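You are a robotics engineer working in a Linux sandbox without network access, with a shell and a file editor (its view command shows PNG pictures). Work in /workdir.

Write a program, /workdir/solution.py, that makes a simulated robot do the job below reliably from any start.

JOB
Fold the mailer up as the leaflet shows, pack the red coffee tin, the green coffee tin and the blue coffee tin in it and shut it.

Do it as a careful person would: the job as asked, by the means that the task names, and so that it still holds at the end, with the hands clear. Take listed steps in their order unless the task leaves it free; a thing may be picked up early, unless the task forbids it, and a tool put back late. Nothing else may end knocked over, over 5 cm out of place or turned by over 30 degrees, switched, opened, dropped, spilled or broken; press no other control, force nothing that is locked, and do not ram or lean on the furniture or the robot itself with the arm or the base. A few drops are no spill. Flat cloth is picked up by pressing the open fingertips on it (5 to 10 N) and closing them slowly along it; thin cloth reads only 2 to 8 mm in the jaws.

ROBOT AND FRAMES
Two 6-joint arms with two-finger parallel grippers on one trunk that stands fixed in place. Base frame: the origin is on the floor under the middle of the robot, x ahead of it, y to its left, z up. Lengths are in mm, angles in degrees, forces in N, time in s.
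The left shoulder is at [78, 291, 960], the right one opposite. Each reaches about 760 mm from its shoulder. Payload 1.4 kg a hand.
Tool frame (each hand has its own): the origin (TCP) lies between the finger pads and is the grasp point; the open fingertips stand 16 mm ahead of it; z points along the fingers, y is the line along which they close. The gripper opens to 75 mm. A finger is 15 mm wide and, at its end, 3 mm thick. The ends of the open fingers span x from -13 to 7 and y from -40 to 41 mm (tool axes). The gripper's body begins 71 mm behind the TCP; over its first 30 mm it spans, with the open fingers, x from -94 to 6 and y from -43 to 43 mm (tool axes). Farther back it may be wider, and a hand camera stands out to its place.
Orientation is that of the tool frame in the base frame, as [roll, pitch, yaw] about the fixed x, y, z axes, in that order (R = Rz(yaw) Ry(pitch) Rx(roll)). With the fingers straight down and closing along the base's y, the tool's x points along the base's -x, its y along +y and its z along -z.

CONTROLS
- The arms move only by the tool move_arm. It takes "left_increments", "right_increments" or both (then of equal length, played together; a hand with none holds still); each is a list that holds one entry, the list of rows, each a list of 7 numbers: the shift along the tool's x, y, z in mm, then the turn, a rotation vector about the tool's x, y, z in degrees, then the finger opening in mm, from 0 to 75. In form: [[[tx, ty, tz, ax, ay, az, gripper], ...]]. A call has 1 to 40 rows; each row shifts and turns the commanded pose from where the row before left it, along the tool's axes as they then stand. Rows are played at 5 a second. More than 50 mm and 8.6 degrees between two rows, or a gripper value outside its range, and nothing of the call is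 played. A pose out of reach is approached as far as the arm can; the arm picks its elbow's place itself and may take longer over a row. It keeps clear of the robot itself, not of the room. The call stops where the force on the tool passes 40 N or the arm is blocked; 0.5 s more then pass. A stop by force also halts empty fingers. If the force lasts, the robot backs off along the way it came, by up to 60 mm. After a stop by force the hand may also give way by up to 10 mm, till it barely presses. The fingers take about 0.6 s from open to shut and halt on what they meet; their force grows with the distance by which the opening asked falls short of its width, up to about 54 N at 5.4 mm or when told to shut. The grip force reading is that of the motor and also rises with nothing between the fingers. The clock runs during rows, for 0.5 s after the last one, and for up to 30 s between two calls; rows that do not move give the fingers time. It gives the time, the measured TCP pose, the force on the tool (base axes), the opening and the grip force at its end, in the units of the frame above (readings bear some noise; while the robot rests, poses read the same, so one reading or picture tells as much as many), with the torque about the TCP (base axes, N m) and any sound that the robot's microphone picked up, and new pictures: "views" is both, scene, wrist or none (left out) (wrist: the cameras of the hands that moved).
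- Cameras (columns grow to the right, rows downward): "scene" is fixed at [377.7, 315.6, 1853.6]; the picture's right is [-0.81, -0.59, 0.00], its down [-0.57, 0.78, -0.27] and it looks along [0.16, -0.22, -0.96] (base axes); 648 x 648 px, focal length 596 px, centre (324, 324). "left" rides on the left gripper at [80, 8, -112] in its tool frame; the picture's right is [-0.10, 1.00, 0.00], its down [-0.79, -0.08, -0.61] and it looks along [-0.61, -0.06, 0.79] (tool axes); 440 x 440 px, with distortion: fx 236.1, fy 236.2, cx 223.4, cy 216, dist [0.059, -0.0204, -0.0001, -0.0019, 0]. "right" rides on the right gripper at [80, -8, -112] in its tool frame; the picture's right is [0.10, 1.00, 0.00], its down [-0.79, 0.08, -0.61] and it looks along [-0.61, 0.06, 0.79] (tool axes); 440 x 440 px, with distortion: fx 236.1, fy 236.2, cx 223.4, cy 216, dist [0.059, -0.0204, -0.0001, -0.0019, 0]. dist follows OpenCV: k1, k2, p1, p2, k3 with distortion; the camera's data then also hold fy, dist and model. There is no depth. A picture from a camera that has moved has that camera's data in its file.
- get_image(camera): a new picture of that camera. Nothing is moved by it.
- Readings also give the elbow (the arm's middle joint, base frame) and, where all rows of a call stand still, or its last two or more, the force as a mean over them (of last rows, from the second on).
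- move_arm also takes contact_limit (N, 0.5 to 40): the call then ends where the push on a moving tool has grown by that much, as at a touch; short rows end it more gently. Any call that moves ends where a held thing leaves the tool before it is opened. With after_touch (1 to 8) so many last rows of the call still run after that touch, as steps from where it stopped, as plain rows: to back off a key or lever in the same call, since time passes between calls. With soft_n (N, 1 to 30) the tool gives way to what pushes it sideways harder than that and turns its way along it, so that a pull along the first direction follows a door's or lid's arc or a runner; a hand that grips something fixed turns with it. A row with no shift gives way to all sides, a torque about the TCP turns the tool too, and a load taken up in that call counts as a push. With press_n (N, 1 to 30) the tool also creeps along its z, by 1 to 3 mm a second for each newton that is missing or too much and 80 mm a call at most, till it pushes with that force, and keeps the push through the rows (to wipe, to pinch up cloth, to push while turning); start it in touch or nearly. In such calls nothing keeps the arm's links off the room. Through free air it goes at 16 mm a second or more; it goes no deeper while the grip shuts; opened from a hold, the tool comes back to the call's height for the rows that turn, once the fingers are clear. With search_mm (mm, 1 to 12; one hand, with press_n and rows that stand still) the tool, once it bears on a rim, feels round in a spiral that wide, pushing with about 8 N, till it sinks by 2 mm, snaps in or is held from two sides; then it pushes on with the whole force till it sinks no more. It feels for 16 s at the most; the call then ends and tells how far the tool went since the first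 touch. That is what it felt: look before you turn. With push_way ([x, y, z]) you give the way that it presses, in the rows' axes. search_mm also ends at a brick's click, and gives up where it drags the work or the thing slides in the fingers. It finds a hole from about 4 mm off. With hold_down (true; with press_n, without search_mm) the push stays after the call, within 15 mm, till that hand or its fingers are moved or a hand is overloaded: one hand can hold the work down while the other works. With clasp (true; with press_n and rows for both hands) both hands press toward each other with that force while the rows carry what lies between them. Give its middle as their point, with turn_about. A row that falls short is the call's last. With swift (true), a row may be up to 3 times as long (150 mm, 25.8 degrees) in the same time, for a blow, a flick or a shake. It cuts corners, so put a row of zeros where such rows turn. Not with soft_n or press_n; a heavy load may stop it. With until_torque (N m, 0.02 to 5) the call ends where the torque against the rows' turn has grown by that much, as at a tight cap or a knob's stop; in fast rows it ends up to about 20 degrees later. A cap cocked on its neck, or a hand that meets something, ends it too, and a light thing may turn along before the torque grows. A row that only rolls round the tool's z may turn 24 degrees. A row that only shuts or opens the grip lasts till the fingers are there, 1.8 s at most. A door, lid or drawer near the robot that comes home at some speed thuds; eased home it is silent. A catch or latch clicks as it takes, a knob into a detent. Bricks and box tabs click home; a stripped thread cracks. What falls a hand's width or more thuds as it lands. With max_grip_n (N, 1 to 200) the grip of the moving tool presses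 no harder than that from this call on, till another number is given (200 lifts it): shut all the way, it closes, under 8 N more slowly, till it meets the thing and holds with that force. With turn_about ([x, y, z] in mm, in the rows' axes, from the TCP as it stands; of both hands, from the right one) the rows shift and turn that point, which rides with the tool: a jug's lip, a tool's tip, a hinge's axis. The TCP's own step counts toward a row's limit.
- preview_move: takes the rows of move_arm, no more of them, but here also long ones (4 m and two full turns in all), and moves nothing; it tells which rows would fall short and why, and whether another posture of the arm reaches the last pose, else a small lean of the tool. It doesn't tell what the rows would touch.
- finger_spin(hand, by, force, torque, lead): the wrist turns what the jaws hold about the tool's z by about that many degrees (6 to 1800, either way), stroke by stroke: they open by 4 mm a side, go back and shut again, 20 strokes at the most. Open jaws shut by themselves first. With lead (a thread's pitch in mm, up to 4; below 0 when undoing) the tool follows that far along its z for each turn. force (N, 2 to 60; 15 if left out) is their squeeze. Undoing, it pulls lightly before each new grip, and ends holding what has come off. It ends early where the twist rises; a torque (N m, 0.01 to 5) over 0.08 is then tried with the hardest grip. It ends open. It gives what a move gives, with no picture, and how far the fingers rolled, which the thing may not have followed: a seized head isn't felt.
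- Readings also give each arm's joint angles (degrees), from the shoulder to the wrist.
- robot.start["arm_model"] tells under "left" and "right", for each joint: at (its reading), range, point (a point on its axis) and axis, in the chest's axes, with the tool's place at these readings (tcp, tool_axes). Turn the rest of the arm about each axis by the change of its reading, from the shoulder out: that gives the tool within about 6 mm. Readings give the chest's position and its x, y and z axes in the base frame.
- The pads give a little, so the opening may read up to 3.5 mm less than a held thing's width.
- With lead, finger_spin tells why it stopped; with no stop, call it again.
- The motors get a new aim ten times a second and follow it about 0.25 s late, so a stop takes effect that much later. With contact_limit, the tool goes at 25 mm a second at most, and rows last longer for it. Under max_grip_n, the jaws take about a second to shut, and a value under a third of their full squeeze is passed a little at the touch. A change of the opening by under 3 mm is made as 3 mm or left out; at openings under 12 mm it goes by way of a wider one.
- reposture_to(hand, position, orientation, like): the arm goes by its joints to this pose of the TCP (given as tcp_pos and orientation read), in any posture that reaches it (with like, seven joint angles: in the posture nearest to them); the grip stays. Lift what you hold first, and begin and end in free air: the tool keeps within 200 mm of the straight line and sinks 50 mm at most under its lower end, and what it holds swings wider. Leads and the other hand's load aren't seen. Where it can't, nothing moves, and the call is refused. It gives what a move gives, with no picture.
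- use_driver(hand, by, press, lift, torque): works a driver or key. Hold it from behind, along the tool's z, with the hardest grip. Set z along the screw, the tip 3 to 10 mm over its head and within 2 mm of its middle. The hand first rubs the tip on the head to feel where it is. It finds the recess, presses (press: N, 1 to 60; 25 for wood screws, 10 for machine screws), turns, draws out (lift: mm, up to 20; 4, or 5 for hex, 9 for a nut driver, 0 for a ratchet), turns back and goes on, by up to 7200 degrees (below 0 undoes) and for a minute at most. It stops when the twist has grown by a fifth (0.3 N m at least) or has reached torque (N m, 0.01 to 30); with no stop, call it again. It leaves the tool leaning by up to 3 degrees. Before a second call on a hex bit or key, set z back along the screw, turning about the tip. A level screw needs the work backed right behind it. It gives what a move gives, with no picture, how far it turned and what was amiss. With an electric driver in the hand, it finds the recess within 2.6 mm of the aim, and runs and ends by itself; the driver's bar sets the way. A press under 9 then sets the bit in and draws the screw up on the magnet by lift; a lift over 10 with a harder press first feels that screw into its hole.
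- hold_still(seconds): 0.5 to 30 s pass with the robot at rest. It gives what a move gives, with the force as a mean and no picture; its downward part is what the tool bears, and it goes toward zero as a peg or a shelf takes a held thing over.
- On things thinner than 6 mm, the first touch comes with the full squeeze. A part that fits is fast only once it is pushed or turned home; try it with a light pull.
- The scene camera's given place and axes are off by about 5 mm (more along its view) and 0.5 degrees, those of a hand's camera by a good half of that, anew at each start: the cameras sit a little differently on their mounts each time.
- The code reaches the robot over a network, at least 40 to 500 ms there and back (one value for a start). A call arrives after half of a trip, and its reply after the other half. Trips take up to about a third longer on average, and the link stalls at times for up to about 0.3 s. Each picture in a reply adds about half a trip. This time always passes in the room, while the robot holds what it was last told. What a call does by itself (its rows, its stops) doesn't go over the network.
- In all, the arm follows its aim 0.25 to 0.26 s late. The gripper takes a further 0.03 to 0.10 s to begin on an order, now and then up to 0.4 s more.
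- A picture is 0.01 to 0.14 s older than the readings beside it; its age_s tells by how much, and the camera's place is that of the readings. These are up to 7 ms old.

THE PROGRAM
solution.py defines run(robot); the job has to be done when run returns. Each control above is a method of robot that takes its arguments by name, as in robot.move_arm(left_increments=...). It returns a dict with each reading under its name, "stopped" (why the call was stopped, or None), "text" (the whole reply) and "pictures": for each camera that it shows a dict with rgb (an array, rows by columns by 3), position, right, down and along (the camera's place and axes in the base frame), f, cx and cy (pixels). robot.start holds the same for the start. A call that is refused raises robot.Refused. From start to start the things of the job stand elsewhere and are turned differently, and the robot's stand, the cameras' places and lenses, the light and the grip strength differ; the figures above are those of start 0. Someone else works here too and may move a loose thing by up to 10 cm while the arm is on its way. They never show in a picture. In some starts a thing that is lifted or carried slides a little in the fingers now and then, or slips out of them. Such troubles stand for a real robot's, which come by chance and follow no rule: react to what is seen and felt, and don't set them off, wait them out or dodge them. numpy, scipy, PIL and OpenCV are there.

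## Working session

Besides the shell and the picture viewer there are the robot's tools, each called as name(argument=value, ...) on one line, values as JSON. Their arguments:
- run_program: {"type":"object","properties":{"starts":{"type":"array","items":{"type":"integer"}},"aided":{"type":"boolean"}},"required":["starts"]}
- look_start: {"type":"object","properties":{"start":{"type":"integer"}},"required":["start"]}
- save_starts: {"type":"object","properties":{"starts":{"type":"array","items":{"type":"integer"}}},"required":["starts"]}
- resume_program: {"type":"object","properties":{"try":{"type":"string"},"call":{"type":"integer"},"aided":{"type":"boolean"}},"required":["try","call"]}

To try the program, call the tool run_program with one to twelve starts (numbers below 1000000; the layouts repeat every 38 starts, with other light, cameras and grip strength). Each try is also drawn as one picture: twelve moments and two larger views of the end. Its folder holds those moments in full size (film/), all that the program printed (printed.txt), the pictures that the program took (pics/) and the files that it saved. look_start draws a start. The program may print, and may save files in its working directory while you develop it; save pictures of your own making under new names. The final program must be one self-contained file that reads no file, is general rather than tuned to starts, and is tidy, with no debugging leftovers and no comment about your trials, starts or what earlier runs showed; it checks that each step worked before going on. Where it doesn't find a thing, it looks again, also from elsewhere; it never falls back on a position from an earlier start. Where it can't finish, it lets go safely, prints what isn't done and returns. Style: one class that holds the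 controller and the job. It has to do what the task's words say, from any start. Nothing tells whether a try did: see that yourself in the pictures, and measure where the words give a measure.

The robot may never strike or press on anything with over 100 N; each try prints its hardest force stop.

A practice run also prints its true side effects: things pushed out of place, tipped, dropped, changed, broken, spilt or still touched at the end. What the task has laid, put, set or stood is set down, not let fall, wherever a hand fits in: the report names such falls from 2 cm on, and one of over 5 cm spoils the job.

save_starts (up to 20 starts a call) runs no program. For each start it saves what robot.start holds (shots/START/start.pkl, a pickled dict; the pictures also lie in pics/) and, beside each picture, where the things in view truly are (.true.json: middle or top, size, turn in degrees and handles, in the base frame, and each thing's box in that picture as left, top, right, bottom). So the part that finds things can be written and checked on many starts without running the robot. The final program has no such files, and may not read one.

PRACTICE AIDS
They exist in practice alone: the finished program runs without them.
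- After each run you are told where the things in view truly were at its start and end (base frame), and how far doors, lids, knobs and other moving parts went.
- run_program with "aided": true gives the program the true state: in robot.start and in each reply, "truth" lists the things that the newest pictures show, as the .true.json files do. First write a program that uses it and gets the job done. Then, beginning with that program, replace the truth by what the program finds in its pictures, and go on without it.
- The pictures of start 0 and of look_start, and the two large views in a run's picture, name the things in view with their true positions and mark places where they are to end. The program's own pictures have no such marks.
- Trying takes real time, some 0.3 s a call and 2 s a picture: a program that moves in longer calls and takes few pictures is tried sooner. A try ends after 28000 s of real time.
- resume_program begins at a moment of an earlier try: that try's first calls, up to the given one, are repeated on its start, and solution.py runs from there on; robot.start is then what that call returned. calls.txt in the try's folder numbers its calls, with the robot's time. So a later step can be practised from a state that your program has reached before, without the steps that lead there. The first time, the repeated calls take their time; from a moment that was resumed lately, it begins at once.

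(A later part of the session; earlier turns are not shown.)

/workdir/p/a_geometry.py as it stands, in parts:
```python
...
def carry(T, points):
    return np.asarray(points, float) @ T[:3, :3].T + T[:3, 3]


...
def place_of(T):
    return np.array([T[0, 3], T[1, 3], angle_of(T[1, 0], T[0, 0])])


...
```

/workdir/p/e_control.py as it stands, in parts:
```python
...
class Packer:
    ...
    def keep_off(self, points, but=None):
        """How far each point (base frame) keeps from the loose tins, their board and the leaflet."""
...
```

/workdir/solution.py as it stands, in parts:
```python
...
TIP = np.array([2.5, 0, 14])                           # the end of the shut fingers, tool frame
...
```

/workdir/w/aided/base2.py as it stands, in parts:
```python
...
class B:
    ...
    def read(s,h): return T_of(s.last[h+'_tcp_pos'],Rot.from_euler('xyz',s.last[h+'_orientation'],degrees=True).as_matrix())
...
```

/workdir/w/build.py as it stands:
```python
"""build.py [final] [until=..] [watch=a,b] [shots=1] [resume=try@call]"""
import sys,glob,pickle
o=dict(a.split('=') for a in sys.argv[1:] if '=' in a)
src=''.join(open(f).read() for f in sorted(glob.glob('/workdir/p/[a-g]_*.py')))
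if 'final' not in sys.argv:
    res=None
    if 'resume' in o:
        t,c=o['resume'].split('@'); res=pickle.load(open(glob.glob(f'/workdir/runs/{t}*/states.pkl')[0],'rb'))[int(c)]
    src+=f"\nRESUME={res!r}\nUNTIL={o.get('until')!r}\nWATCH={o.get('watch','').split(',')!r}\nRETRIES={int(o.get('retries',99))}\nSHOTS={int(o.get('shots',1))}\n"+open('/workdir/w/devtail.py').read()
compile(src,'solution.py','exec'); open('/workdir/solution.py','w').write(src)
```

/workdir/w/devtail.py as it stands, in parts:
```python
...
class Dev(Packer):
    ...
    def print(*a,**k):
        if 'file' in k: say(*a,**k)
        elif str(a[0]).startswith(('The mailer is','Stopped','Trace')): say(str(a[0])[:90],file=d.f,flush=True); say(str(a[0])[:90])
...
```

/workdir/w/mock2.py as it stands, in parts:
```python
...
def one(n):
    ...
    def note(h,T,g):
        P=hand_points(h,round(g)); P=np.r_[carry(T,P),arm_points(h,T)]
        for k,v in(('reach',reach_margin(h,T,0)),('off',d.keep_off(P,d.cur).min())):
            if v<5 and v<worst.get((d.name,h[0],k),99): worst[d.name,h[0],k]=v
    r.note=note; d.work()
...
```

```bash
cd /workdir && python3 - <<'E'
s=open('w/mock2.py').read()
s=s.replace("            if v<5 and v<worst","            if k=='off' and v<3: i=d.keep_off(P,d.cur).argmin(); print('   OFF',d.name,h,[f.name+':'+str(f.lineno) for f in __import__('traceback').extract_stack()[-7:-2]][::-1][1:],i,len(P),P[i],carry(inv(d.place),carry(T,TIP)),place_of(d.place))\n            if v<5 and v<worst")
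open('w/mock3.py','w').write(s)
E
(python3 w/mock3.py 21 3 > w/mk_a.txt 2>&1 & python3 w/mock3.py 16 1 > w/mk_b.txt 2>&1; wait); grep OFF w/mk_a.txt w/mk_b.txt | cut -c1-220 | awk 'NR%2==1' | head -30
```

```text
w/mk_a.txt:   OFF lock the left side right ['pin:1372', 'pin_floor:1389', 'push_wing_back:1648', 'roll_side:1703'] 145 241 [377 -107 783] [65 -25 -22] [370 100 -85]
w/mk_a.txt:   OFF lock the left side right ['pin:1372', 'pin_floor:1389', 'push_wing_back:1648', 'roll_side:1703'] 145 241 [373 -111 782] [70 -31 -25] [370 100 -85]
w/mk_a.txt:   OFF lock the left side right ['pin:1372', 'pin_floor:1389', 'push_wing_back:1648', 'roll_side:1703'] 145 241 [369 -116 781] [75 -36 -29] [370 100 -85]
w/mk_a.txt:   OFF lock the left side right ['pin:1372', 'pin_floor:1389', 'push_wing_back:1648', 'roll_side:1703'] 145 241 [365 -120 780] [80 -41 -32] [370 100 -85]
w/mk_a.txt:   OFF lock the left side right ['pin:1372', 'pin_floor:1389', 'push_wing_back:1648', 'roll_side:1703'] 145 241 [361 -124 780] [86 -46 -35] [370 100 -85]
w/mk_a.txt:   OFF lock the left side right ['pin:1372', 'pin_floor:1389', 'push_wing_back:1648', 'roll_side:1703'] 145 241 [359 -126 780] [88 -49 -36] [370 100 -85]
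w/mk_a.txt:   OFF lock the left side right ['unpin:1376', 'unpin_floor:1392', 'roll_side:1735', 'see_to:2007'] 145 241 [365 -120 780] [80 -41 -32] [370 100 -85]
w/mk_a.txt:   OFF lock the left side right ['unpin:1376', 'unpin_floor:1392', 'roll_side:1735', 'see_to:2007'] 145 241 [371 -113 782] [73 -33 -27] [370 100 -85]
w/mk_a.txt:   OFF lock the left side right ['unpin:1376', 'unpin_floor:1392', 'roll_side:1735', 'see_to:2007'] 145 241 [377 -107 783] [65 -25 -22] [370 100 -85]
w/mk_a.txt:   OFF lock the left side right ['pin:1372', 'pin_floor:1389', 'push_wing_back:1648', 'roll_side:1703'] 145 241 [368 -130 784] [69 -27 -23] [380 80 -90]
w/mk_a.txt:   OFF lock the left side right ['pin:1372', 'pin_floor:1389', 'push_wing_back:1648', 'roll_side:1703'] 145 241 [364 -134 783] [74 -32 -27] [380 80 -90]
w/mk_a.txt:   OFF lock the left side right ['pin:1372', 'pin_floor:1389', 'push_wing_back:1648', 'roll_side:1703'] 145 241 [360 -138 782] [80 -37 -30] [380 80 -90]
w/mk_a.txt:   OFF lock the left side right ['pin:1372', 'pin_floor:1389', 'push_wing_back:1648', 'roll_side:1703'] 145 241 [356 -142 782] [85 -42 -33] [380 80 -90]
w/mk_a.txt:   OFF lock the left side right ['pin:1372', 'pin_floor:1389', 'push_wing_back:1648', 'roll_side:1703'] 145 241 [351 -146 781] [91 -47 -35] [380 80 -90]
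w/mk_a.txt:   OFF lock the left side right ['unpin:1376', 'unpin_floor:1392', 'roll_side:1735', 'see_to:2007'] 145 241 [355 -143 781] [86 -43 -33] [380 80 -90]
w/mk_a.txt:   OFF lock the left side right ['unpin:1376', 'unpin_floor:1392', 'roll_side:1735', 'see_to:2007'] 145 241 [361 -137 782] [78 -36 -29] [380 80 -90]
w/mk_a.txt:   OFF lock the left side right ['unpin:1376', 'unpin_floor:1392', 'roll_side:1735', 'see_to:2007'] 145 241 [367 -131 783] [70 -28 -24] [380 80 -90]
w/mk_b.txt:   OFF lift the right inner edge left ['lift_edge:1507', 'see_to:2007', 'see_to:48', 'work:2021'] 51 241 [450 -115 749] [198 5 -60] [360 130 -90]
w/mk_b.txt:   OFF lift the right inner edge left ['lift_edge:1507', 'see_to:2007', 'see_to:48', 'work:2021'] 51 241 [450 -113 741] [196 5 -68] [360 130 -90]
w/mk_b.txt:   OFF lift the right inner edge left ['lift_edge:1507', 'see_to:2007', 'see_to:48', 'work:2021'] 63 241 [454 -112 745] [195 5 -72] [360 130 -90]
w/mk_b.txt:   OFF lift the right inner edge left ['lift_edge:1507', 'see_to:2007', 'see_to:48', 'work:2021'] 63 241 [453 -109 737] [192 4 -81] [360 130 -90]
w/mk_b.txt:   OFF lift the right inner edge left ['lift_edge:1507', 'see_to:2007', 'see_to:48', 'work:2021'] 63 241 [453 -107 729] [190 4 -89] [360 130 -90]
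w/mk_b.txt:   OFF crease the back wall right ['pin:1372', 'crease_back:1563', 'see_to:2007', 'see_to:48'] 110 241 [506 20 745] [177 -48 -46] [380 260 -65]
w/mk_b.txt:   OFF crease the back wall right ['pin:1372', 'crease_back:1563', 'see_to:2007', 'see_to:48'] 110 241 [505 16 742] [183 -50 -52] [380 260 -65]
w/mk_b.txt:   OFF crease the back wall right ['pin:1372', 'crease_back:1563', 'see_to:2007', 'see_to:48'] 110 241 [505 14 740] [185 -51 -55] [380 260 -65]
w/mk_b.txt:   OFF crease the back wall right ['unpin:1376', 'crease_back:1574', 'see_to:2007', 'see_to:48'] 110 241 [506 20 745] [177 -48 -46] [380 260 -65]
```

```bash
cd /workdir && python3 w/build.py final && python3 - <<'E'
import ast,re,collections
s=open('solution.py').read(); t=ast.parse(s)
print(collections.Counter(min(len(l)//10*10,130) for l in s.split('\n')).most_common())
for i,l in enumerate(s.split('\n'),1):
    if len(l)>120: print(i,len(l),l[:90])
names=collections.Counter(re.findall(r'[A-Za-z_]\w*',s))
print([n for n,c in names.items() if c==1 and any((isinstance(x,(ast.FunctionDef,)) and x.name==n) or (isinstance(x,ast.Name) and isinstance(x.ctx,ast.Store) and x.id==n) or (isinstance(x,ast.alias) and (x.asname or x.name)==n) for x in ast.walk(t))])
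for f in ast.walk(t):
    if isinstance(f,ast.FunctionDef):
        loads={x.id for x in ast.walk(f) if isinstance(x,ast.Name) and isinstance(x.ctx,ast.Load)}
        st={x.id for x in ast.walk(f) if isinstance(x,ast.Name) and isinstance(x.ctx,ast.Store)}|{a.arg for a in f.args.args}
        u=st-loads-{'_','self'}
        if u: print(f.name,u)
print([f.name for c in t.body if isinstance(c,ast.ClassDef) for f in c.body if isinstance(f,ast.FunctionDef) and not ast.get_docstring(f)])
print([f.name for f in t.body if isinstance(f,ast.FunctionDef) and not ast.get_docstring(f)])
E
ls -d runs/05[5-9]* runs/06* | sed 's/.*start//' | awk '{print $1%38}' | sort -n | uniq -c | awk '{printf "%s:%s ",$2,$1}'
python3 w/build.py retries=8 shots=1 watch=crease_top,roll_side,push_wing_back,hold_front,shut_lid,fold_wing,fold_tuck,lift_edge
```

```text
[(0, 326), (30, 227), (20, 195), (70, 184), (40, 180), (90, 165), (80, 164), (60, 157), (50, 155), (100, 123), (10, 78), (110, 56), (120, 17), (130, 3)]
406 133             scores = [evidence(picture, camera, {**fold, name: a}, 3)[0] - ((a - expected[
527 124              [(1, -half, 10), (2, 10, half)][::int(front)] + [(3, front * half)] * bool(ab
724 121     motor = [wrist + out * length + 28 * (across * cos(ring) + np.cross(out, across) * sin
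726 123     return np.concatenate(motor + [p + 42 * (across * cos(ring) + under * sin(ring)) for p
972 125         self.go({hand: [Way(A, grip) for A in self.route(hand, T, round(self.width(hand)) 
989 123         postures = {hand: min((np.array([-SIDE[hand] * a, 5, 90, 80, 0, 0.]) for a in azim
993 124                 self.travel({hand: inv(self.place) @ tool_at(hand, postures[hand]) for han
1136 122                        if norm(carry(view @ inv(mount), TIP) - carry(predicted(x, hand, q,
1406 122         self.go({hand: [T, Way(T, 26), T, T, T @ shift(0, 0, -60), shift(SIDE[hand] * 70, 
1422 132             cost = 14 * max(dig - .2, 0) + 3 * max(-dig - .4, 0) + abs(np.array([lean, tur
1517 127         self.go({hand: [Way(about(pivot, axis, a) @ T, 0, -23 * Z - 4 * out, inner) for a 
1758 123         spots = [np.array([x, y, TABLE]) for x in np.arange(max(self.nearest, 310), 600, 3
1865 131             spot = hinge + np.interp(a, [75, 105], [32, 42]) * out(a) + 3 * out(a - 90) + 
1931 121                  wedged(lid + 1, 50 if upright else min(self.fold['tuck'], 100), lid + 14,
['__init__', 'run']
['__init__', 'reading', 'true_joints', 'now', 'aim', 'reach', 'width', 'check', 'snap', 'locked', 'lid_lowered', 'in_mailer', 'unpin', 'pin_floor', 'unpin_floor', 'release_front', 'opening_at', 'table_grasp', 'undone', 'work']
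['sin', 'cos', 'unit', 'dot', 'rot', 'pose', 'shift', 'about', 'carry', 'on_table', 'angle_of', 'place_of', 'mark_points', 'camera_pose', 'project', 'sample', 'tin_distance', 'shoulder', 'bearings', 'joints', 'tool_at', 'run']
0:2 1:4 2:2 3:2 5:1 6:2 7:2 8:2 9:3 12:8 14:4 16:2 17:1 19:2 21:3 22:2 26:2 27:1 28:2 30:2 36:2 
```

run_program(starts=[80,86,87,89,91,94,96,99,100,101,105,107], aided=true)

```text
start 80: the program ran to its end; ended at 1501 s after 484 calls; force stops 0; side effects: none; picture: runs/065_start80/film.png
truly, at the start (base frame, mm): mailer middle [436.0, 68.0, 741.0], turned -97.0 degrees; coffee tin middle [566.0, -267.0, 768.0], turned -95.0 degrees; mailer inside top [440.0, 68.0, 743.0], turned -97.0 degrees; coffee tin middle [471.0, -273.0, 768.0], turned -86.0 degrees; coffee tin middle [376.0, -279.0, 768.0], turned -77.0 degrees; sample board middle [471.0, -273.0, 745.0], turned -86.0 degrees; mailer right inner wall middle [409.0, -139.0, 741.0], turned to 0.0 degrees (shut 90.0, open 0.0); mailer front wall middle [339.0, 81.0, 741.0], turned to 0.0 degrees (shut 90.0, open 0.0); mailer right wall top middle [413.0, -105.0, 741.0], turned to 0.0 degrees (shut 90.0, open 0.0); mailer right front ear middle [323.0, -53.0, 741.0], turned to -0.0 degrees (shut 90.0, open 0.0); mailer left front ear middle [358.0, 215.0, 741.0], turned to -0.0 degrees (shut 90.0, open 0.0); mailer right outer wall middle [418.0, -70.0, 741.0], turned to 0.0 degrees (shut 90.0, open 0.0); mailer right back ear middle [515.0, -78.0, 741.0], turned to 0.0 degrees (shut 90.0, open 0.0); mailer left outer wall middle [454.0, 207.0, 741.0], turned to 0.0 degrees (shut 90.0, open 0.0); mailer left wall top middle [459.0, 242.0, 741.0],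 turned to 0.0 degrees (shut 90.0, open 0.0); mailer back wall middle [533.0, 56.0, 741.0], turned to -0.0 degrees (shut 90.0, open 0.0)
truly, at the end (base frame, mm): mailer middle [421.0, 11.0, 741.0], turned -87.0 degrees; mailer inside top [425.0, 11.0, 743.0], turned -87.0 degrees; sample board middle [471.0, -273.0, 745.0], turned -86.0 degrees
truly, parts that move: mailer right inner wall turns from 90 (shut) to 0 (open) degrees: 0 at the start, 0 to 105.6 on the way, 98.3 at the end; mailer front wall turns from 90 (shut) to 0 (open) degrees: 0 at the start, 0 to 161.5 on the way, 89.2 at the end; mailer right wall top turns from 90 (shut) to 0 (open) degrees: 0 at the start, -2.9 to 97.8 on the way, 81 at the end; mailer right front ear turns from 90 (shut) to 0 (open) degrees: -0 at the start, -78.8 to 162.1 on the way, 89.6 at the end; mailer left front ear turns from 90 (shut) to 0 (open) degrees: -0 at the start, -78.8 to 163.4 on the way, 89.6 at the end; mailer right outer wall turns from 90 (shut) to 0 (open) degrees: 0 at the start, -0.1 to 90.3 on the way, 89.6 at the end; mailer right back ear turns from 90 (shut) to 0 (open) degrees: 0 at the start, -71.3 to 170.7 on the way, 89.6 at the end; mailer left outer wall turns from 90 (shut) to 0 (open) degrees: 0 at the start, -0.1 to 90.4 on the way, 89.6 at the end
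The mailer is folded, packed and shut.

start 86: the program ran to its end; ended at 1409 s after 484 calls; force stops 0; side effects: none; picture: runs/065_start86/film.png
truly, at the start (base frame, mm): mailer middle [377.0, 149.0, 741.0], turned -123.0 degrees; coffee tin middle [295.0, -252.0, 768.0], turned 92.0 degrees; mailer inside top [380.0, 147.0, 743.0], turned -123.0 degrees; coffee tin middle [388.0, -234.0, 768.0], turned 101.0 degrees; coffee tin middle [481.0, -216.0, 768.0], turned 110.0 degrees; mailer right outer wall middle [301.0, 31.0, 741.0], turned to 0.0 degrees (shut 90.0, open 0.0); mailer right wall top middle [283.0, 2.0, 741.0], turned to 0.0 degrees (shut 90.0, open 0.0); sample board middle [388.0, -234.0, 745.0], turned 101.0 degrees; mailer right front ear middle [223.0, 88.0, 741.0], turned to -0.0 degrees (shut 90.0, open 0.0); mailer right inner wall middle [264.0, -27.0, 741.0], turned to 0.0 degrees (shut 90.0, open 0.0); mailer right back ear middle [386.0, -17.0, 741.0], turned to 0.0 degrees (shut 90.0, open 0.0); mailer front wall middle [295.0, 202.0, 741.0], turned to 0.0 degrees (shut 90.0, open 0.0); mailer back wall middle [460.0, 96.0, 741.0], turned to -0.0 degrees (shut 90.0, open 0.0); mailer right lid wing middle [477.0, -58.0, 741.0], turned to 0.0 degrees (shut 90.0, open 0.0); mailer lid middle [541.0, 44.0, 741.0], turned to 0.0 degrees (shut 90.0, open 0.0); mailer left front ear middle [368.0, 315.0, 741.0], turned to -0.0 degrees (shut 90.0, open 0.0)
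truly, at the end (base frame, mm): mailer middle [396.0, 43.0, 741.0], turned -86.0 degrees; coffee tin middle [378.0, 95.0, 761.0], turned 163.0 degrees; mailer inside top [400.0, 44.0, 743.0], turned -86.0 degrees; coffee tin middle [388.0, -15.0, 761.0], turned 175.0 degrees; coffee tin middle [402.0, 44.0, 761.0], turned -152.0 degrees; sample board middle [388.0, -234.0, 745.0], turned 101.0 degrees
truly, parts that move: mailer right outer wall turns from 90 (shut) to 0 (open) degrees: 0 at the start, -0.1 to 90.4 on the way, 89.6 at the end; mailer right wall top turns from 90 (shut) to 0 (open) degrees: 0 at the start, -2.6 to 97.5 on the way, 80.3 at the end; mailer right front ear turns from 90 (shut) to 0 (open) degrees: -0 at the start, -78.9 to 161.5 on the way, 89.6 at the end; mailer right inner wall turns from 90 (shut) to 0 (open) degrees: 0 at the start, 0 to 109.7 on the way, 98.9 at the end; mailer right back ear turns from 90 (shut) to 0 (open) degrees: 0 at the start, -65.6 to 172 on the way, 89.6 at the end; mailer front wall turns from 90 (shut) to 0 (open) degrees: 0 at the start, 0 to 161.6 on the way, 89.2 at the end; mailer back wall turns from 90 (shut) to 0 (open) degrees: -0 at the start, -0 to 160.4 on the way, 91.2 at the end; mailer right lid wing turns from 90 (shut) to 0 (open) degrees: 0 at the start, -0.2 to 172 on the way, 92.4 at the end
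The mailer is folded, packed and shut.

start 87: the program ran to its end; ended at 1459 s after 506 calls; force stops 0; side effects: none; picture: runs/065_start87/film.png
truly, at the start (base frame, mm): mailer middle [412.0, 68.0, 741.0], turned -137.0 degrees; coffee tin middle [482.0, -327.0, 768.0], turned -110.0 degrees; mailer inside top [415.0, 65.0, 743.0], turned -137.0 degrees; coffee tin middle [389.0, -308.0, 768.0], turned -101.0 degrees; coffee tin middle [296.0, -289.0, 768.0], turned -92.0 degrees; sample board middle [389.0, -308.0, 745.0], turned -101.0 degrees; mailer right front ear middle [248.0, 47.0, 741.0], turned to -0.0 degrees (shut 90.0, open 0.0); mailer right back ear middle [380.0, -94.0, 741.0], turned to 0.0 degrees (shut 90.0, open 0.0); mailer right lid wing middle [458.0, -157.0, 741.0], turned to 0.0 degrees (shut 90.0, open 0.0); mailer right inner wall middle [259.0, -75.0, 741.0], turned to 0.0 degrees (shut 90.0, open 0.0); mailer right outer wall middle [310.0, -27.0, 741.0], turned to 0.0 degrees (shut 90.0, open 0.0); mailer right wall top middle [285.0, -51.0, 741.0], turned to 0.0 degrees (shut 90.0, open 0.0); mailer front wall middle [346.0, 140.0, 741.0], turned to 0.0 degrees (shut 90.0, open 0.0); mailer back wall middle [479.0, -3.0, 741.0], turned to -0.0 degrees (shut 90.0, open 0.0); mailer lid middle [545.0, -74.0, 741.0], turned to 0.0 degrees (shut 90.0, open 0.0); mailer left front ear middle [445.0, 231.0, 741.0], turned to -0.0 degrees (shut 90.0, open 0.0)
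truly, at the end (base frame, mm): mailer middle [379.0, 34.0, 741.0], turned -89.0 degrees; mailer inside top [383.0, 35.0, 743.0], turned -89.0 degrees; coffee tin middle [386.0, 30.0, 761.0], turned -5.0 degrees; sample board middle [389.0, -308.0, 745.0], turned -101.0 degrees; mailer left wall top middle [377.0, 140.0, 805.0], turned to 80.4 degrees (shut 90.0, open 0.0); mailer left front ear middle [340.0, 139.0, 772.0], turned to 89.6 degrees (shut 90.0, open 0.0); mailer left outer wall middle [377.0, 143.0, 773.0], turned to 89.6 degrees (shut 90.0, open 0.0); mailer left inner wall middle [377.0, 136.0, 775.0], turned to 98.8 degrees (shut 90.0, open 0.0); mailer left lid wing middle [376.0, 131.0, 779.0], turned to 91.6 degrees (shut 90.0, open 0.0); mailer left back ear middle [413.0, 140.0, 771.0], turned to 89.6 degrees (shut 90.0, open 0.0)
truly, parts that move: mailer right front ear turns from 90 (shut) to 0 (open) degrees: -0 at the start, -78.9 to 163 on the way, 89.6 at the end; mailer right back ear turns from 90 (shut) to 0 (open) degrees: 0 at the start, -63.6 to 166.8 on the way, 89.6 at the end; mailer right lid wing turns from 90 (shut) to 0 (open) degrees: 0 at the start, 0 to 172 on the way, 91.7 at the end; mailer right inner wall turns from 90 (shut) to 0 (open) degrees: 0 at the start, 0 to 105.4 on the way, 98.9 at the end; mailer right outer wall turns from 90 (shut) to 0 (open) degrees: 0 at the start, -0.1 to 90.4 on the way, 89.6 at the end; mailer right wall top turns from 90 (shut) to 0 (open) degrees: 0 at the start, -2.6 to 98.4 on the way, 80.4 at the end; mailer front wall turns from 90 (shut) to 0 (open) degrees: 0 at the start, 0 to 161.7 on the way, 89.2 at the end; mailer back wall turns from 90 (shut) to 0 (open) degrees: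 -0 at the start, -0.1 to 159.8 on the way, 91.2 at the end
The mailer is folded, packed and shut.

start 89: the program ran to its end; ended at 1449 s after 474 calls; force stops 0; side effects: none; picture: runs/065_start89/film.png
truly, at the start (base frame, mm): mailer middle [360.0, 104.0, 741.0], turned -84.0 degrees; coffee tin middle [503.0, -294.0, 768.0], turned -121.0 degrees; mailer inside top [364.0, 105.0, 743.0], turned -84.0 degrees; coffee tin middle [416.0, -258.0, 768.0], turned -112.0 degrees; coffee tin middle [328.0, -222.0, 768.0], turned -103.0 degrees; sample board middle [416.0, -258.0, 745.0], turned -112.0 degrees; mailer right inner wall middle [381.0, -104.0, 741.0], turned to 0.0 degrees (shut 90.0, open 0.0); mailer front wall middle [263.0, 95.0, 741.0], turned to 0.0 degrees (shut 90.0, open 0.0); mailer right wall top middle [378.0, -70.0, 741.0], turned to 0.0 degrees (shut 90.0, open 0.0); mailer right front ear middle [278.0, -39.0, 741.0], turned to -0.0 degrees (shut 90.0, open 0.0); mailer right outer wall middle [374.0, -35.0, 741.0], turned to 0.0 degrees (shut 90.0, open 0.0); mailer left front ear middle [251.0, 229.0, 741.0], turned to -0.0 degrees (shut 90.0, open 0.0); mailer left outer wall middle [346.0, 244.0, 741.0], turned to 0.0 degrees (shut 90.0, open 0.0); mailer back wall middle [458.0, 114.0, 741.0], turned to -0.0 degrees (shut 90.0, open 0.0); mailer right back ear middle [470.0, -20.0, 741.0], turned to 0.0 degrees (shut 90.0, open 0.0); mailer left wall top middle [343.0, 278.0, 741.0], turned to 0.0 degrees (shut 90.0, open 0.0)
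truly, at the end (base frame, mm): mailer middle [423.0, 18.0, 741.0], turned -89.0 degrees; mailer inside top [427.0, 18.0, 743.0], turned -89.0 degrees; coffee tin middle [430.0, 22.0, 761.0], turned -23.0 degrees; sample board middle [416.0, -258.0, 745.0], turned -112.0 degrees
truly, parts that move: mailer right inner wall turns from 90 (shut) to 0 (open) degrees: 0 at the start, 0 to 110 on the way, 98.9 at the end; mailer front wall turns from 90 (shut) to 0 (open) degrees: 0 at the start, 0 to 161.4 on the way, 89.2 at the end; mailer right wall top turns from 90 (shut) to 0 (open) degrees: 0 at the start, -2.8 to 99 on the way, 80.3 at the end; mailer right front ear turns from 90 (shut) to 0 (open) degrees: -0 at the start, -78.5 to 163.4 on the way, 89.6 at the end; mailer right outer wall turns from 90 (shut) to 0 (open) degrees: 0 at the start, -0.1 to 90.4 on the way, 89.6 at the end; mailer left front ear turns from 90 (shut) to 0 (open) degrees: -0 at the start, -78.5 to 165.3 on the way, 89.6 at the end; mailer left outer wall turns from 90 (shut) to 0 (open) degrees: 0 at the start, -0.1 to 90.4 on the way, 89.6 at the end; mailer back wall turns from 90 (shut) to 0 (open) degrees: -0 at the start, -0 to 161.3 on the way, 91.2 at the end
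The mailer is folded, packed and shut.

start 91: the program ran to its end; ended at 1351 s after 476 calls; force stops 0; side effects: none; picture: runs/065_start91/film.png
truly, at the start (base frame, mm): mailer middle [415.0, 126.0, 741.0], turned -113.0 degrees; coffee tin middle [474.0, -213.0, 768.0], turned -86.0 degrees; mailer inside top [419.0, 125.0, 743.0], turned -113.0 degrees; coffee tin middle [381.0, -235.0, 768.0], turned -77.0 degrees; coffee tin middle [289.0, -257.0, 768.0], turned -68.0 degrees; sample board middle [381.0, -235.0, 745.0], turned -77.0 degrees; mailer right front ear middle [274.0, 40.0, 741.0], turned to -0.0 degrees (shut 90.0, open 0.0); mailer right outer wall middle [361.0, -3.0, 741.0], turned to 0.0 degrees (shut 90.0, open 0.0); mailer right inner wall middle [334.0, -66.0, 741.0], turned to 0.0 degrees (shut 90.0, open 0.0); mailer front wall middle [325.0, 164.0, 741.0], turned to 0.0 degrees (shut 90.0, open 0.0); mailer right wall top middle [347.0, -35.0, 741.0], turned to 0.0 degrees (shut 90.0, open 0.0); mailer right back ear middle [452.0, -36.0, 741.0], turned to 0.0 degrees (shut 90.0, open 0.0); mailer right lid wing middle [549.0, -61.0, 741.0], turned to 0.0 degrees (shut 90.0, open 0.0); mailer back wall middle [506.0, 88.0, 741.0], turned to -0.0 degrees (shut 90.0, open 0.0); mailer left front ear middle [379.0, 288.0, 741.0], turned to -0.0 degrees (shut 90.0, open 0.0); mailer left outer wall middle [470.0, 255.0, 741.0], turned to 0.0 degrees (shut 90.0, open 0.0)
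truly, at the end (base frame, mm): mailer middle [379.0, 45.0, 741.0], turned -87.0 degrees; mailer inside top [383.0, 45.0, 743.0], turned -87.0 degrees; coffee tin middle [382.0, 45.0, 761.0], turned 24.0 degrees; sample board middle [381.0, -235.0, 745.0], turned -77.0 degrees
truly, parts that move: mailer right front ear turns from 90 (shut) to 0 (open) degrees: -0 at the start, -78.9 to 163.6 on the way, 89.6 at the end; mailer right outer wall turns from 90 (shut) to 0 (open) degrees: 0 at the start, -0.1 to 90.4 on the way, 89.6 at the end; mailer right inner wall turns from 90 (shut) to 0 (open) degrees: 0 at the start, 0 to 109.7 on the way, 99.1 at the end; mailer front wall turns from 90 (shut) to 0 (open) degrees: 0 at the start, 0 to 161.6 on the way, 89.2 at the end; mailer right wall top turns from 90 (shut) to 0 (open) degrees: 0 at the start, -3.5 to 98.4 on the way, 80.2 at the end; mailer right back ear turns from 90 (shut) to 0 (open) degrees: 0 at the start, -62.9 to 166.1 on the way, 89.6 at the end; mailer right lid wing turns from 90 (shut) to 0 (open) degrees: 0 at the start, 0 to 172 on the way, 91.1 at the end; mailer back wall turns from 90 (shut) to 0 (open) degrees: -0 at the start, -0.1 to 159.6 on the way, 91.2 at the end
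The mailer is folded, packed and shut.

start 94: the program ran to its end; ended at 1690 s after 512 calls; force stops 0; side effects: none; picture: runs/065_start94/film.png
truly, at the start (base frame, mm): mailer middle [277.0, 31.0, 741.0], turned -84.0 degrees; coffee tin middle [442.0, -334.0, 768.0], turned 97.0 degrees; mailer inside top [281.0, 31.0, 743.0], turned -84.0 degrees; coffee tin middle [533.0, -308.0, 768.0], turned 106.0 degrees; coffee tin middle [625.0, -282.0, 768.0], turned 115.0 degrees; mailer back wall middle [375.0, 41.0, 741.0], turned to -0.0 degrees (shut 90.0, open 0.0); mailer front wall middle [180.0, 21.0, 741.0], turned to 0.0 degrees (shut 90.0, open 0.0); mailer right outer wall middle [291.0, -108.0, 741.0], turned to 0.0 degrees (shut 90.0, open 0.0); mailer right inner wall middle [299.0, -177.0, 741.0], turned to 0.0 degrees (shut 90.0, open 0.0); mailer left outer wall middle [262.0, 170.0, 741.0], turned to 0.0 degrees (shut 90.0, open 0.0); mailer right back ear middle [387.0, -93.0, 741.0], turned to 0.0 degrees (shut 90.0, open 0.0); mailer right front ear middle [195.0, -113.0, 741.0], turned to -0.0 degrees (shut 90.0, open 0.0); mailer right wall top middle [295.0, -143.0, 741.0], turned to 0.0 degrees (shut 90.0, open 0.0); mailer left back ear middle [359.0, 175.0, 741.0], turned to 0.0 degrees (shut 90.0, open 0.0); mailer left front ear middle [167.0, 155.0, 741.0], turned to -0.0 degrees (shut 90.0, open 0.0); sample board middle [533.0, -308.0, 745.0], turned 106.0 degrees
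truly, at the end (base frame, mm): mailer middle [388.0, 46.0, 741.0], turned -88.0 degrees; coffee tin middle [372.0, 102.0, 761.0], turned -173.0 degrees; mailer inside top [392.0, 46.0, 743.0], turned -88.0 degrees; mailer left wall top middle [385.0, 151.0, 805.0], turned to 80.6 degrees (shut 90.0, open 0.0); mailer left front ear middle [348.0, 150.0, 772.0], turned to 89.6 degrees (shut 90.0, open 0.0); mailer left outer wall middle [385.0, 154.0, 773.0], turned to 89.6 degrees (shut 90.0, open 0.0); mailer left inner wall middle [385.0, 147.0, 775.0], turned to 98.7 degrees (shut 90.0, open 0.0); mailer left back ear middle [421.0, 152.0, 771.0], turned to 89.6 degrees (shut 90.0, open 0.0)
truly, parts that move: mailer back wall turns from 90 (shut) to 0 (open) degrees: -0 at the start, -0.1 to 161.1 on the way, 91.2 at the end; mailer front wall turns from 90 (shut) to 0 (open) degrees: 0 at the start, 0 to 161.2 on the way, 89.2 at the end; mailer right outer wall turns from 90 (shut) to 0 (open) degrees: 0 at the start, -0.1 to 90.4 on the way, 89.6 at the end; mailer right inner wall turns from 90 (shut) to 0 (open) degrees: 0 at the start, 0 to 107.7 on the way, 98.6 at the end; mailer left outer wall turns from 90 (shut) to 0 (open) degrees: 0 at the start, -0.1 to 90.4 on the way, 89.6 at the end; mailer right back ear turns from 90 (shut) to 0 (open) degrees: 0 at the start, -72.8 to 170.1 on the way, 89.6 at the end; mailer right front ear turns from 90 (shut) to 0 (open) degrees: -0 at the start, -77.8 to 164 on the way, 89.6 at the end; mailer right wall top turns from 90 (shut) to 0 (open) degrees: 0 at the start, -0.8 to 99.3 on the way, 80.7 at the end
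The mailer is folded, packed and shut.

start 96: the program ran to its end; ended at 1422 s after 478 calls; force stops 0; side effects: none; picture: runs/065_start96/film.png
truly, at the start (base frame, mm): mailer middle [427.0, 121.0, 741.0], turned -92.0 degrees; coffee tin middle [423.0, -229.0, 768.0], turned 85.0 degrees; mailer inside top [431.0, 121.0, 743.0], turned -92.0 degrees; coffee tin middle [517.0, -222.0, 768.0], turned 94.0 degrees; coffee tin middle [612.0, -216.0, 768.0], turned 103.0 degrees; mailer front wall middle [329.0, 125.0, 741.0], turned to 0.0 degrees (shut 90.0, open 0.0); mailer right front ear middle [325.0, -10.0, 741.0], turned to -0.0 degrees (shut 90.0, open 0.0); mailer right inner wall middle [418.0, -88.0, 741.0], turned to 0.0 degrees (shut 90.0, open 0.0); mailer left front ear middle [335.0, 260.0, 741.0], turned to -0.0 degrees (shut 90.0, open 0.0); mailer right wall top middle [420.0, -53.0, 741.0], turned to 0.0 degrees (shut 90.0, open 0.0); mailer right outer wall middle [421.0, -18.0, 741.0], turned to 0.0 degrees (shut 90.0, open 0.0); mailer left outer wall middle [432.0, 261.0, 741.0], turned to 0.0 degrees (shut 90.0, open 0.0); sample board middle [517.0, -222.0, 745.0], turned 94.0 degrees; mailer back wall middle [525.0, 118.0, 741.0], turned to -0.0 degrees (shut 90.0, open 0.0); mailer left wall top middle [433.0, 296.0, 741.0], turned to 0.0 degrees (shut 90.0, open 0.0); mailer right back ear middle [518.0, -17.0, 741.0], turned to 0.0 degrees (shut 90.0, open 0.0)
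truly, at the end (base frame, mm): mailer middle [393.0, 44.0, 741.0], turned -89.0 degrees; mailer inside top [397.0, 44.0, 743.0], turned -89.0 degrees
truly, parts that move: mailer front wall turns from 90 (shut) to 0 (open) degrees: 0 at the start, 0 to 161.7 on the way, 89.2 at the end; mailer right front ear turns from 90 (shut) to 0 (open) degrees: -0 at the start, -78.9 to 162.2 on the way, 89.6 at the end; mailer right inner wall turns from 90 (shut) to 0 (open) degrees: 0 at the start, 0 to 110.3 on the way, 98.1 at the end; mailer left front ear turns from 90 (shut) to 0 (open) degrees: -0 at the start, -78.9 to 161.3 on the way, 89.6 at the end; mailer right wall top turns from 90 (shut) to 0 (open) degrees: 0 at the start, -2 to 97.9 on the way, 81.2 at the end; mailer right outer wall turns from 90 (shut) to 0 (open) degrees: 0 at the start, -0.1 to 90.4 on the way, 89.6 at the end; mailer left outer wall turns from 90 (shut) to 0 (open) degrees: 0 at the start, -0.1 to 90.4 on the way, 89.6 at the end; mailer back wall turns from 90 (shut) to 0 (open) degrees: -0 at the start, -0 to 159.8 on the way, 91.2 at the end
The mailer is folded, packed and shut.

start 99: the program ran to its end; ended at 1322 s after 476 calls; force stops 0; side effects: none; picture: runs/065_start99/film.png
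truly, at the start (base frame, mm): mailer middle [433.0, 205.0, 741.0], turned -85.0 degrees; coffee tin middle [653.0, -190.0, 768.0], turned 166.0 degrees; mailer inside top [437.0, 206.0, 743.0], turned -85.0 degrees; coffee tin middle [662.0, -96.0, 768.0], turned 175.0 degrees; coffee tin middle [670.0, -1.0, 768.0], turned -176.0 degrees; mailer front wall middle [335.0, 197.0, 741.0], turned to 0.0 degrees (shut 90.0, open 0.0); mailer left front ear middle [325.0, 332.0, 741.0], turned to -0.0 degrees (shut 90.0, open 0.0); mailer left outer wall middle [421.0, 345.0, 741.0], turned to 0.0 degrees (shut 90.0, open 0.0); mailer left wall top middle [418.0, 380.0, 741.0], turned to 0.0 degrees (shut 90.0, open 0.0); mailer back wall middle [531.0, 213.0, 741.0], turned to -0.0 degrees (shut 90.0, open 0.0); mailer left inner wall middle [416.0, 414.0, 741.0], turned to 0.0 degrees (shut 90.0, open 0.0); mailer left back ear middle [518.0, 348.0, 741.0], turned to 0.0 degrees (shut 90.0, open 0.0); mailer right front ear middle [348.0, 63.0, 741.0], turned to -0.0 degrees (shut 90.0, open 0.0); mailer right outer wall middle [444.0, 66.0, 741.0], turned to 0.0 degrees (shut 90.0, open 0.0); mailer right wall top middle [447.0, 31.0, 741.0], turned to 0.0 degrees (shut 90.0, open 0.0); mailer right back ear middle [540.0, 79.0, 741.0], turned to 0.0 degrees (shut 90.0, open 0.0)
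truly, at the end (base frame, mm): mailer middle [411.0, 11.0, 741.0], turned -90.0 degrees; mailer inside top [415.0, 11.0, 743.0], turned -90.0 degrees
truly, parts that move: mailer front wall turns from 90 (shut) to 0 (open) degrees: 0 at the start, 0 to 161.6 on the way, 89.2 at the end; mailer left front ear turns from 90 (shut) to 0 (open) degrees: -0 at the start, -78.9 to 163.3 on the way, 89.6 at the end; mailer left outer wall turns from 90 (shut) to 0 (open) degrees: 0 at the start, -0.1 to 90.4 on the way, 89.6 at the end; mailer left wall top turns from 90 (shut) to 0 (open) degrees: 0 at the start, -1.4 to 99.2 on the way, 80.4 at the end; mailer back wall turns from 90 (shut) to 0 (open) degrees: -0 at the start, -0.1 to 160.1 on the way, 91.2 at the end; mailer left inner wall turns from 90 (shut) to 0 (open) degrees: 0 at the start, -0.1 to 104.9 on the way, 98.9 at the end; mailer left back ear turns from 90 (shut) to 0 (open) degrees: 0 at the start, -64.3 to 167.7 on the way, 89.6 at the end; mailer right front ear turns from 90 (shut) to 0 (open) degrees: -0 at the start, -78.9 to 162.6 on the way, 89.6 at the end
The mailer is folded, packed and shut.

start 100: the program ran to its end; ended at 1459 s after 499 calls; force stops 0; side effects: none; picture: runs/065_start100/film.png
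truly, at the start (base frame, mm): mailer middle [380.0, 178.0, 741.0], turned -74.0 degrees; coffee tin middle [531.0, -199.0, 768.0], turned -100.0 degrees; mailer inside top [384.0, 179.0, 743.0], turned -74.0 degrees; coffee tin middle [436.0, -196.0, 768.0], turned -91.0 degrees; coffee tin middle [341.0, -194.0, 768.0], turned -82.0 degrees; mailer front wall middle [286.0, 152.0, 741.0], turned to 0.0 degrees (shut 90.0, open 0.0); sample board middle [436.0, -196.0, 745.0], turned -91.0 degrees; mailer right front ear middle [324.0, 22.0, 741.0], turned to -0.0 degrees (shut 90.0, open 0.0); mailer right inner wall middle [437.0, -23.0, 741.0], turned to 0.0 degrees (shut 90.0, open 0.0); mailer right wall top middle [428.0, 10.0, 741.0], turned to 0.0 degrees (shut 90.0, open 0.0); mailer left front ear middle [251.0, 282.0, 741.0], turned to -0.0 degrees (shut 90.0, open 0.0); mailer right outer wall middle [418.0, 44.0, 741.0], turned to 0.0 degrees (shut 90.0, open 0.0); mailer left outer wall middle [343.0, 313.0, 741.0], turned to 0.0 degrees (shut 90.0, open 0.0); mailer back wall middle [475.0, 205.0, 741.0], turned to -0.0 degrees (shut 90.0, open 0.0); mailer left wall top middle [333.0, 347.0, 741.0], turned to 0.0 degrees (shut 90.0, open 0.0); mailer right back ear middle [510.0, 75.0, 741.0], turned to 0.0 degrees (shut 90.0, open 0.0)
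truly, at the end (base frame, mm): mailer middle [392.0, 44.0, 741.0], turned -95.0 degrees; coffee tin middle [382.0, 100.0, 761.0], turned -33.0 degrees; mailer inside top [396.0, 44.0, 743.0], turned -95.0 degrees; coffee tin middle [399.0, 42.0, 761.0], turned -39.0 degrees; sample board middle [436.0, -196.0, 745.0], turned -91.0 degrees
truly, parts that move: mailer front wall turns from 90 (shut) to 0 (open) degrees: 0 at the start, 0 to 161.5 on the way, 89.2 at the end; mailer right front ear turns from 90 (shut) to 0 (open) degrees: -0 at the start, -78.8 to 162.6 on the way, 89.6 at the end; mailer right inner wall turns from 90 (shut) to 0 (open) degrees: 0 at the start, 0 to 110.2 on the way, 98.5 at the end; mailer right wall top turns from 90 (shut) to 0 (open) degrees: 0 at the start, -3.5 to 98.2 on the way, 80.7 at the end; mailer left front ear turns from 90 (shut) to 0 (open) degrees: -0 at the start, -78.8 to 162.7 on the way, 89.6 at the end; mailer right outer wall turns from 90 (shut) to 0 (open) degrees: 0 at the start, -0.1 to 90.3 on the way, 89.6 at the end; mailer left outer wall turns from 90 (shut) to 0 (open) degrees: 0 at the start, -0.1 to 90.4 on the way, 89.7 at the end; mailer back wall turns from 90 (shut) to 0 (open) degrees: -0 at the start, -0 to 160.7 on the way, 91.2 at the end
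The mailer is folded, packed and shut.

start 101: the program ran to its end; ended at 1420 s after 505 calls; force stops 0; side effects: none; picture: runs/065_start101/film.png
truly, at the start (base frame, mm): mailer middle [472.0, 202.0, 741.0], turned -72.0 degrees; coffee tin middle [621.0, -247.0, 768.0], turned -112.0 degrees; mailer inside top [476.0, 204.0, 743.0], turned -72.0 degrees; coffee tin middle [528.0, -226.0, 768.0], turned -103.0 degrees; coffee tin middle [435.0, -205.0, 768.0], turned -94.0 degrees; mailer front wall middle [379.0, 172.0, 741.0], turned to 0.0 degrees (shut 90.0, open 0.0); mailer right front ear middle [421.0, 44.0, 741.0], turned to -0.0 degrees (shut 90.0, open 0.0); mailer left front ear middle [338.0, 301.0, 741.0], turned to -0.0 degrees (shut 90.0, open 0.0); mailer right outer wall middle [515.0, 69.0, 741.0], turned to 0.0 degrees (shut 90.0, open 0.0); mailer right wall top middle [525.0, 36.0, 741.0], turned to 0.0 degrees (shut 90.0, open 0.0); mailer right inner wall middle [536.0, 3.0, 741.0], turned to 0.0 degrees (shut 90.0, open 0.0); mailer left outer wall middle [429.0, 336.0, 741.0], turned to 0.0 degrees (shut 90.0, open 0.0); mailer left wall top middle [418.0, 369.0, 741.0], turned to 0.0 degrees (shut 90.0, open 0.0); mailer back wall middle [565.0, 233.0, 741.0], turned to -0.0 degrees (shut 90.0, open 0.0); mailer right back ear middle [605.0, 104.0, 741.0], turned to 0.0 degrees (shut 90.0, open 0.0); mailer left inner wall middle [408.0, 402.0, 741.0], turned to 0.0 degrees (shut 90.0, open 0.0)
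truly, at the end (base frame, mm): mailer middle [408.0, 42.0, 741.0], turned -85.0 degrees; mailer inside top [412.0, 42.0, 743.0], turned -85.0 degrees; mailer left wall top middle [399.0, 147.0, 805.0], turned to 80.6 degrees (shut 90.0, open 0.0); mailer left front ear middle [362.0, 144.0, 772.0], turned to 89.6 degrees (shut 90.0, open 0.0); mailer left outer wall middle [399.0, 150.0, 773.0], turned to 89.6 degrees (shut 90.0, open 0.0); mailer left inner wall middle [400.0, 143.0, 775.0], turned to 98.7 degrees (shut 90.0, open 0.0); mailer left lid wing middle [400.0, 139.0, 779.0], turned to 89.5 degrees (shut 90.0, open 0.0)
truly, parts that move: mailer front wall turns from 90 (shut) to 0 (open) degrees: 0 at the start, 0 to 161.2 on the way, 89.2 at the end; mailer right front ear turns from 90 (shut) to 0 (open) degrees: -0 at the start, -77.8 to 162.3 on the way, 89.6 at the end; mailer left front ear turns from 90 (shut) to 0 (open) degrees: -0 at the start, -77.8 to 161.3 on the way, 89.6 at the end; mailer right outer wall turns from 90 (shut) to 0 (open) degrees: 0 at the start, -0.1 to 90.4 on the way, 89.6 at the end; mailer right wall top turns from 90 (shut) to 0 (open) degrees: 0 at the start, -0.5 to 97.9 on the way, 80.3 at the end; mailer right inner wall turns from 90 (shut) to 0 (open) degrees: 0 at the start, 0 to 109.6 on the way, 98.9 at the end; mailer left outer wall turns from 90 (shut) to 0 (open) degrees: 0 at the start, -0.1 to 90.4 on the way, 89.6 at the end; mailer left wall top turns from 90 (shut) to 0 (open) degrees: 0 at the start, -1.7 to 99.4 on the way, 80.6 at the end
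The mailer is folded, packed and shut.

start 105: the program ran to its end; ended at 1505 s after 495 calls; force stops 0; side effects: none; picture: runs/065_start105/film.png
truly, at the start (base frame, mm): mailer middle [443.0, 223.0, 741.0], turned -73.0 degrees; coffee tin middle [609.0, -62.0, 768.0], turned 3.0 degrees; mailer inside top [447.0, 225.0, 743.0], turned -73.0 degrees; coffee tin middle [628.0, -155.0, 768.0], turned 12.0 degrees; coffee tin middle [647.0, -248.0, 768.0], turned 21.0 degrees; mailer front wall middle [350.0, 194.0, 741.0], turned to 0.0 degrees (shut 90.0, open 0.0); mailer right front ear middle [391.0, 66.0, 741.0], turned to -0.0 degrees (shut 90.0, open 0.0); mailer right outer wall middle [485.0, 90.0, 741.0], turned to 0.0 degrees (shut 90.0, open 0.0); mailer right wall top middle [495.0, 56.0, 741.0], turned to 0.0 degrees (shut 90.0, open 0.0); mailer left front ear middle [310.0, 323.0, 741.0], turned to -0.0 degrees (shut 90.0, open 0.0); mailer right inner wall middle [505.0, 24.0, 741.0], turned to 0.0 degrees (shut 90.0, open 0.0); mailer left outer wall middle [401.0, 357.0, 741.0], turned to 0.0 degrees (shut 90.0, open 0.0); mailer back wall middle [537.0, 253.0, 741.0], turned to -0.0 degrees (shut 90.0, open 0.0); mailer right back ear middle [575.0, 123.0, 741.0], turned to 0.0 degrees (shut 90.0, open 0.0); mailer left wall top middle [391.0, 390.0, 741.0], turned to 0.0 degrees (shut 90.0, open 0.0); mailer left inner wall middle [381.0, 423.0, 741.0], turned to 0.0 degrees (shut 90.0, open 0.0)
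truly, at the end (base frame, mm): mailer middle [418.0, 21.0, 741.0], turned -85.0 degrees; mailer inside top [422.0, 21.0, 743.0], turned -85.0 degrees
truly, parts that move: mailer front wall turns from 90 (shut) to 0 (open) degrees: 0 at the start, 0 to 161.4 on the way, 89.2 at the end; mailer right front ear turns from 90 (shut) to 0 (open) degrees: -0 at the start, -78.4 to 163.1 on the way, 89.6 at the end; mailer right outer wall turns from 90 (shut) to 0 (open) degrees: 0 at the start, -0.1 to 90.4 on the way, 89.6 at the end; mailer right wall top turns from 90 (shut) to 0 (open) degrees: 0 at the start, -2.8 to 98.2 on the way, 80.7 at the end; mailer left front ear turns from 90 (shut) to 0 (open) degrees: -0 at the start, -78.4 to 163.2 on the way, 89.6 at the end; mailer right inner wall turns from 90 (shut) to 0 (open) degrees: 0 at the start, 0 to 109.4 on the way, 98.5 at the end; mailer left outer wall turns from 90 (shut) to 0 (open) degrees: 0 at the start, -0.1 to 90.3 on the way, 89.6 at the end; mailer back wall turns from 90 (shut) to 0 (open) degrees: -0 at the start, -0 to 160.9 on the way, 91.2 at the end
The mailer is folded, packed and shut.

start 107: the program ran to its end; ended at 1415 s after 505 calls; force stops 0; side effects: none; picture: runs/065_start107/film.png
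truly, at the start (base frame, mm): mailer middle [466.0, 162.0, 741.0], turned -68.0 degrees; coffee tin middle [621.0, -167.0, 768.0], turned -97.0 degrees; mailer inside top [469.0, 164.0, 743.0], turned -68.0 degrees; coffee tin middle [526.0, -170.0, 768.0], turned -88.0 degrees; coffee tin middle [431.0, -173.0, 768.0], turned -79.0 degrees; mailer front wall middle [375.0, 126.0, 741.0], turned to 0.0 degrees (shut 90.0, open 0.0); mailer left front ear middle [326.0, 252.0, 741.0], turned to -0.0 degrees (shut 90.0, open 0.0); mailer left outer wall middle [414.0, 292.0, 741.0], turned to 0.0 degrees (shut 90.0, open 0.0); mailer right front ear middle [426.0, 1.0, 741.0], turned to -0.0 degrees (shut 90.0, open 0.0); mailer left wall top middle [401.0, 325.0, 741.0], turned to 0.0 degrees (shut 90.0, open 0.0); sample board middle [526.0, -170.0, 745.0], turned -88.0 degrees; mailer left inner wall middle [388.0, 357.0, 741.0], turned to 0.0 degrees (shut 90.0, open 0.0); mailer right outer wall middle [517.0, 32.0, 741.0], turned to 0.0 degrees (shut 90.0, open 0.0); mailer back wall middle [557.0, 199.0, 741.0], turned to -0.0 degrees (shut 90.0, open 0.0); mailer right wall top middle [530.0, 0.0, 741.0], turned to 0.0 degrees (shut 90.0, open 0.0); mailer left back ear middle [506.0, 323.0, 741.0], turned to 0.0 degrees (shut 90.0, open 0.0)
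truly, at the end (base frame, mm): mailer middle [398.0, 29.0, 741.0], turned -85.0 degrees; coffee tin middle [372.0, 91.0, 761.0], turned -25.0 degrees; mailer inside top [402.0, 29.0, 743.0], turned -85.0 degrees; coffee tin middle [394.0, -29.0, 761.0], turned -39.0 degrees; coffee tin middle [393.0, 33.0, 761.0], turned -7.0 degrees; mailer left wall top middle [390.0, 134.0, 805.0], turned to 80.3 degrees (shut 90.0, open 0.0)
truly, parts that move: mailer front wall turns from 90 (shut) to 0 (open) degrees: 0 at the start, 0 to 161.6 on the way, 89.2 at the end; mailer left front ear turns from 90 (shut) to 0 (open) degrees: -0 at the start, -78.9 to 163.6 on the way, 89.6 at the end; mailer left outer wall turns from 90 (shut) to 0 (open) degrees: 0 at the start, -0.1 to 90.4 on the way, 89.6 at the end; mailer right front ear turns from 90 (shut) to 0 (open) degrees: -0 at the start, -78.9 to 163.5 on the way, 89.6 at the end; mailer left wall top turns from 90 (shut) to 0 (open) degrees: 0 at the start, -2.2 to 99.4 on the way, 80.3 at the end; mailer left inner wall turns from 90 (shut) to 0 (open) degrees: 0 at the start, -0.1 to 104.6 on the way, 99 at the end; mailer right outer wall turns from 90 (shut) to 0 (open) degrees: 0 at the start, -0.1 to 90.7 on the way, 89.6 at the end; mailer back wall turns from 90 (shut) to 0 (open) degrees: -0 at the start, -0.1 to 160.4 on the way, 91.2 at the end
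The mailer is folded, packed and shut.
```

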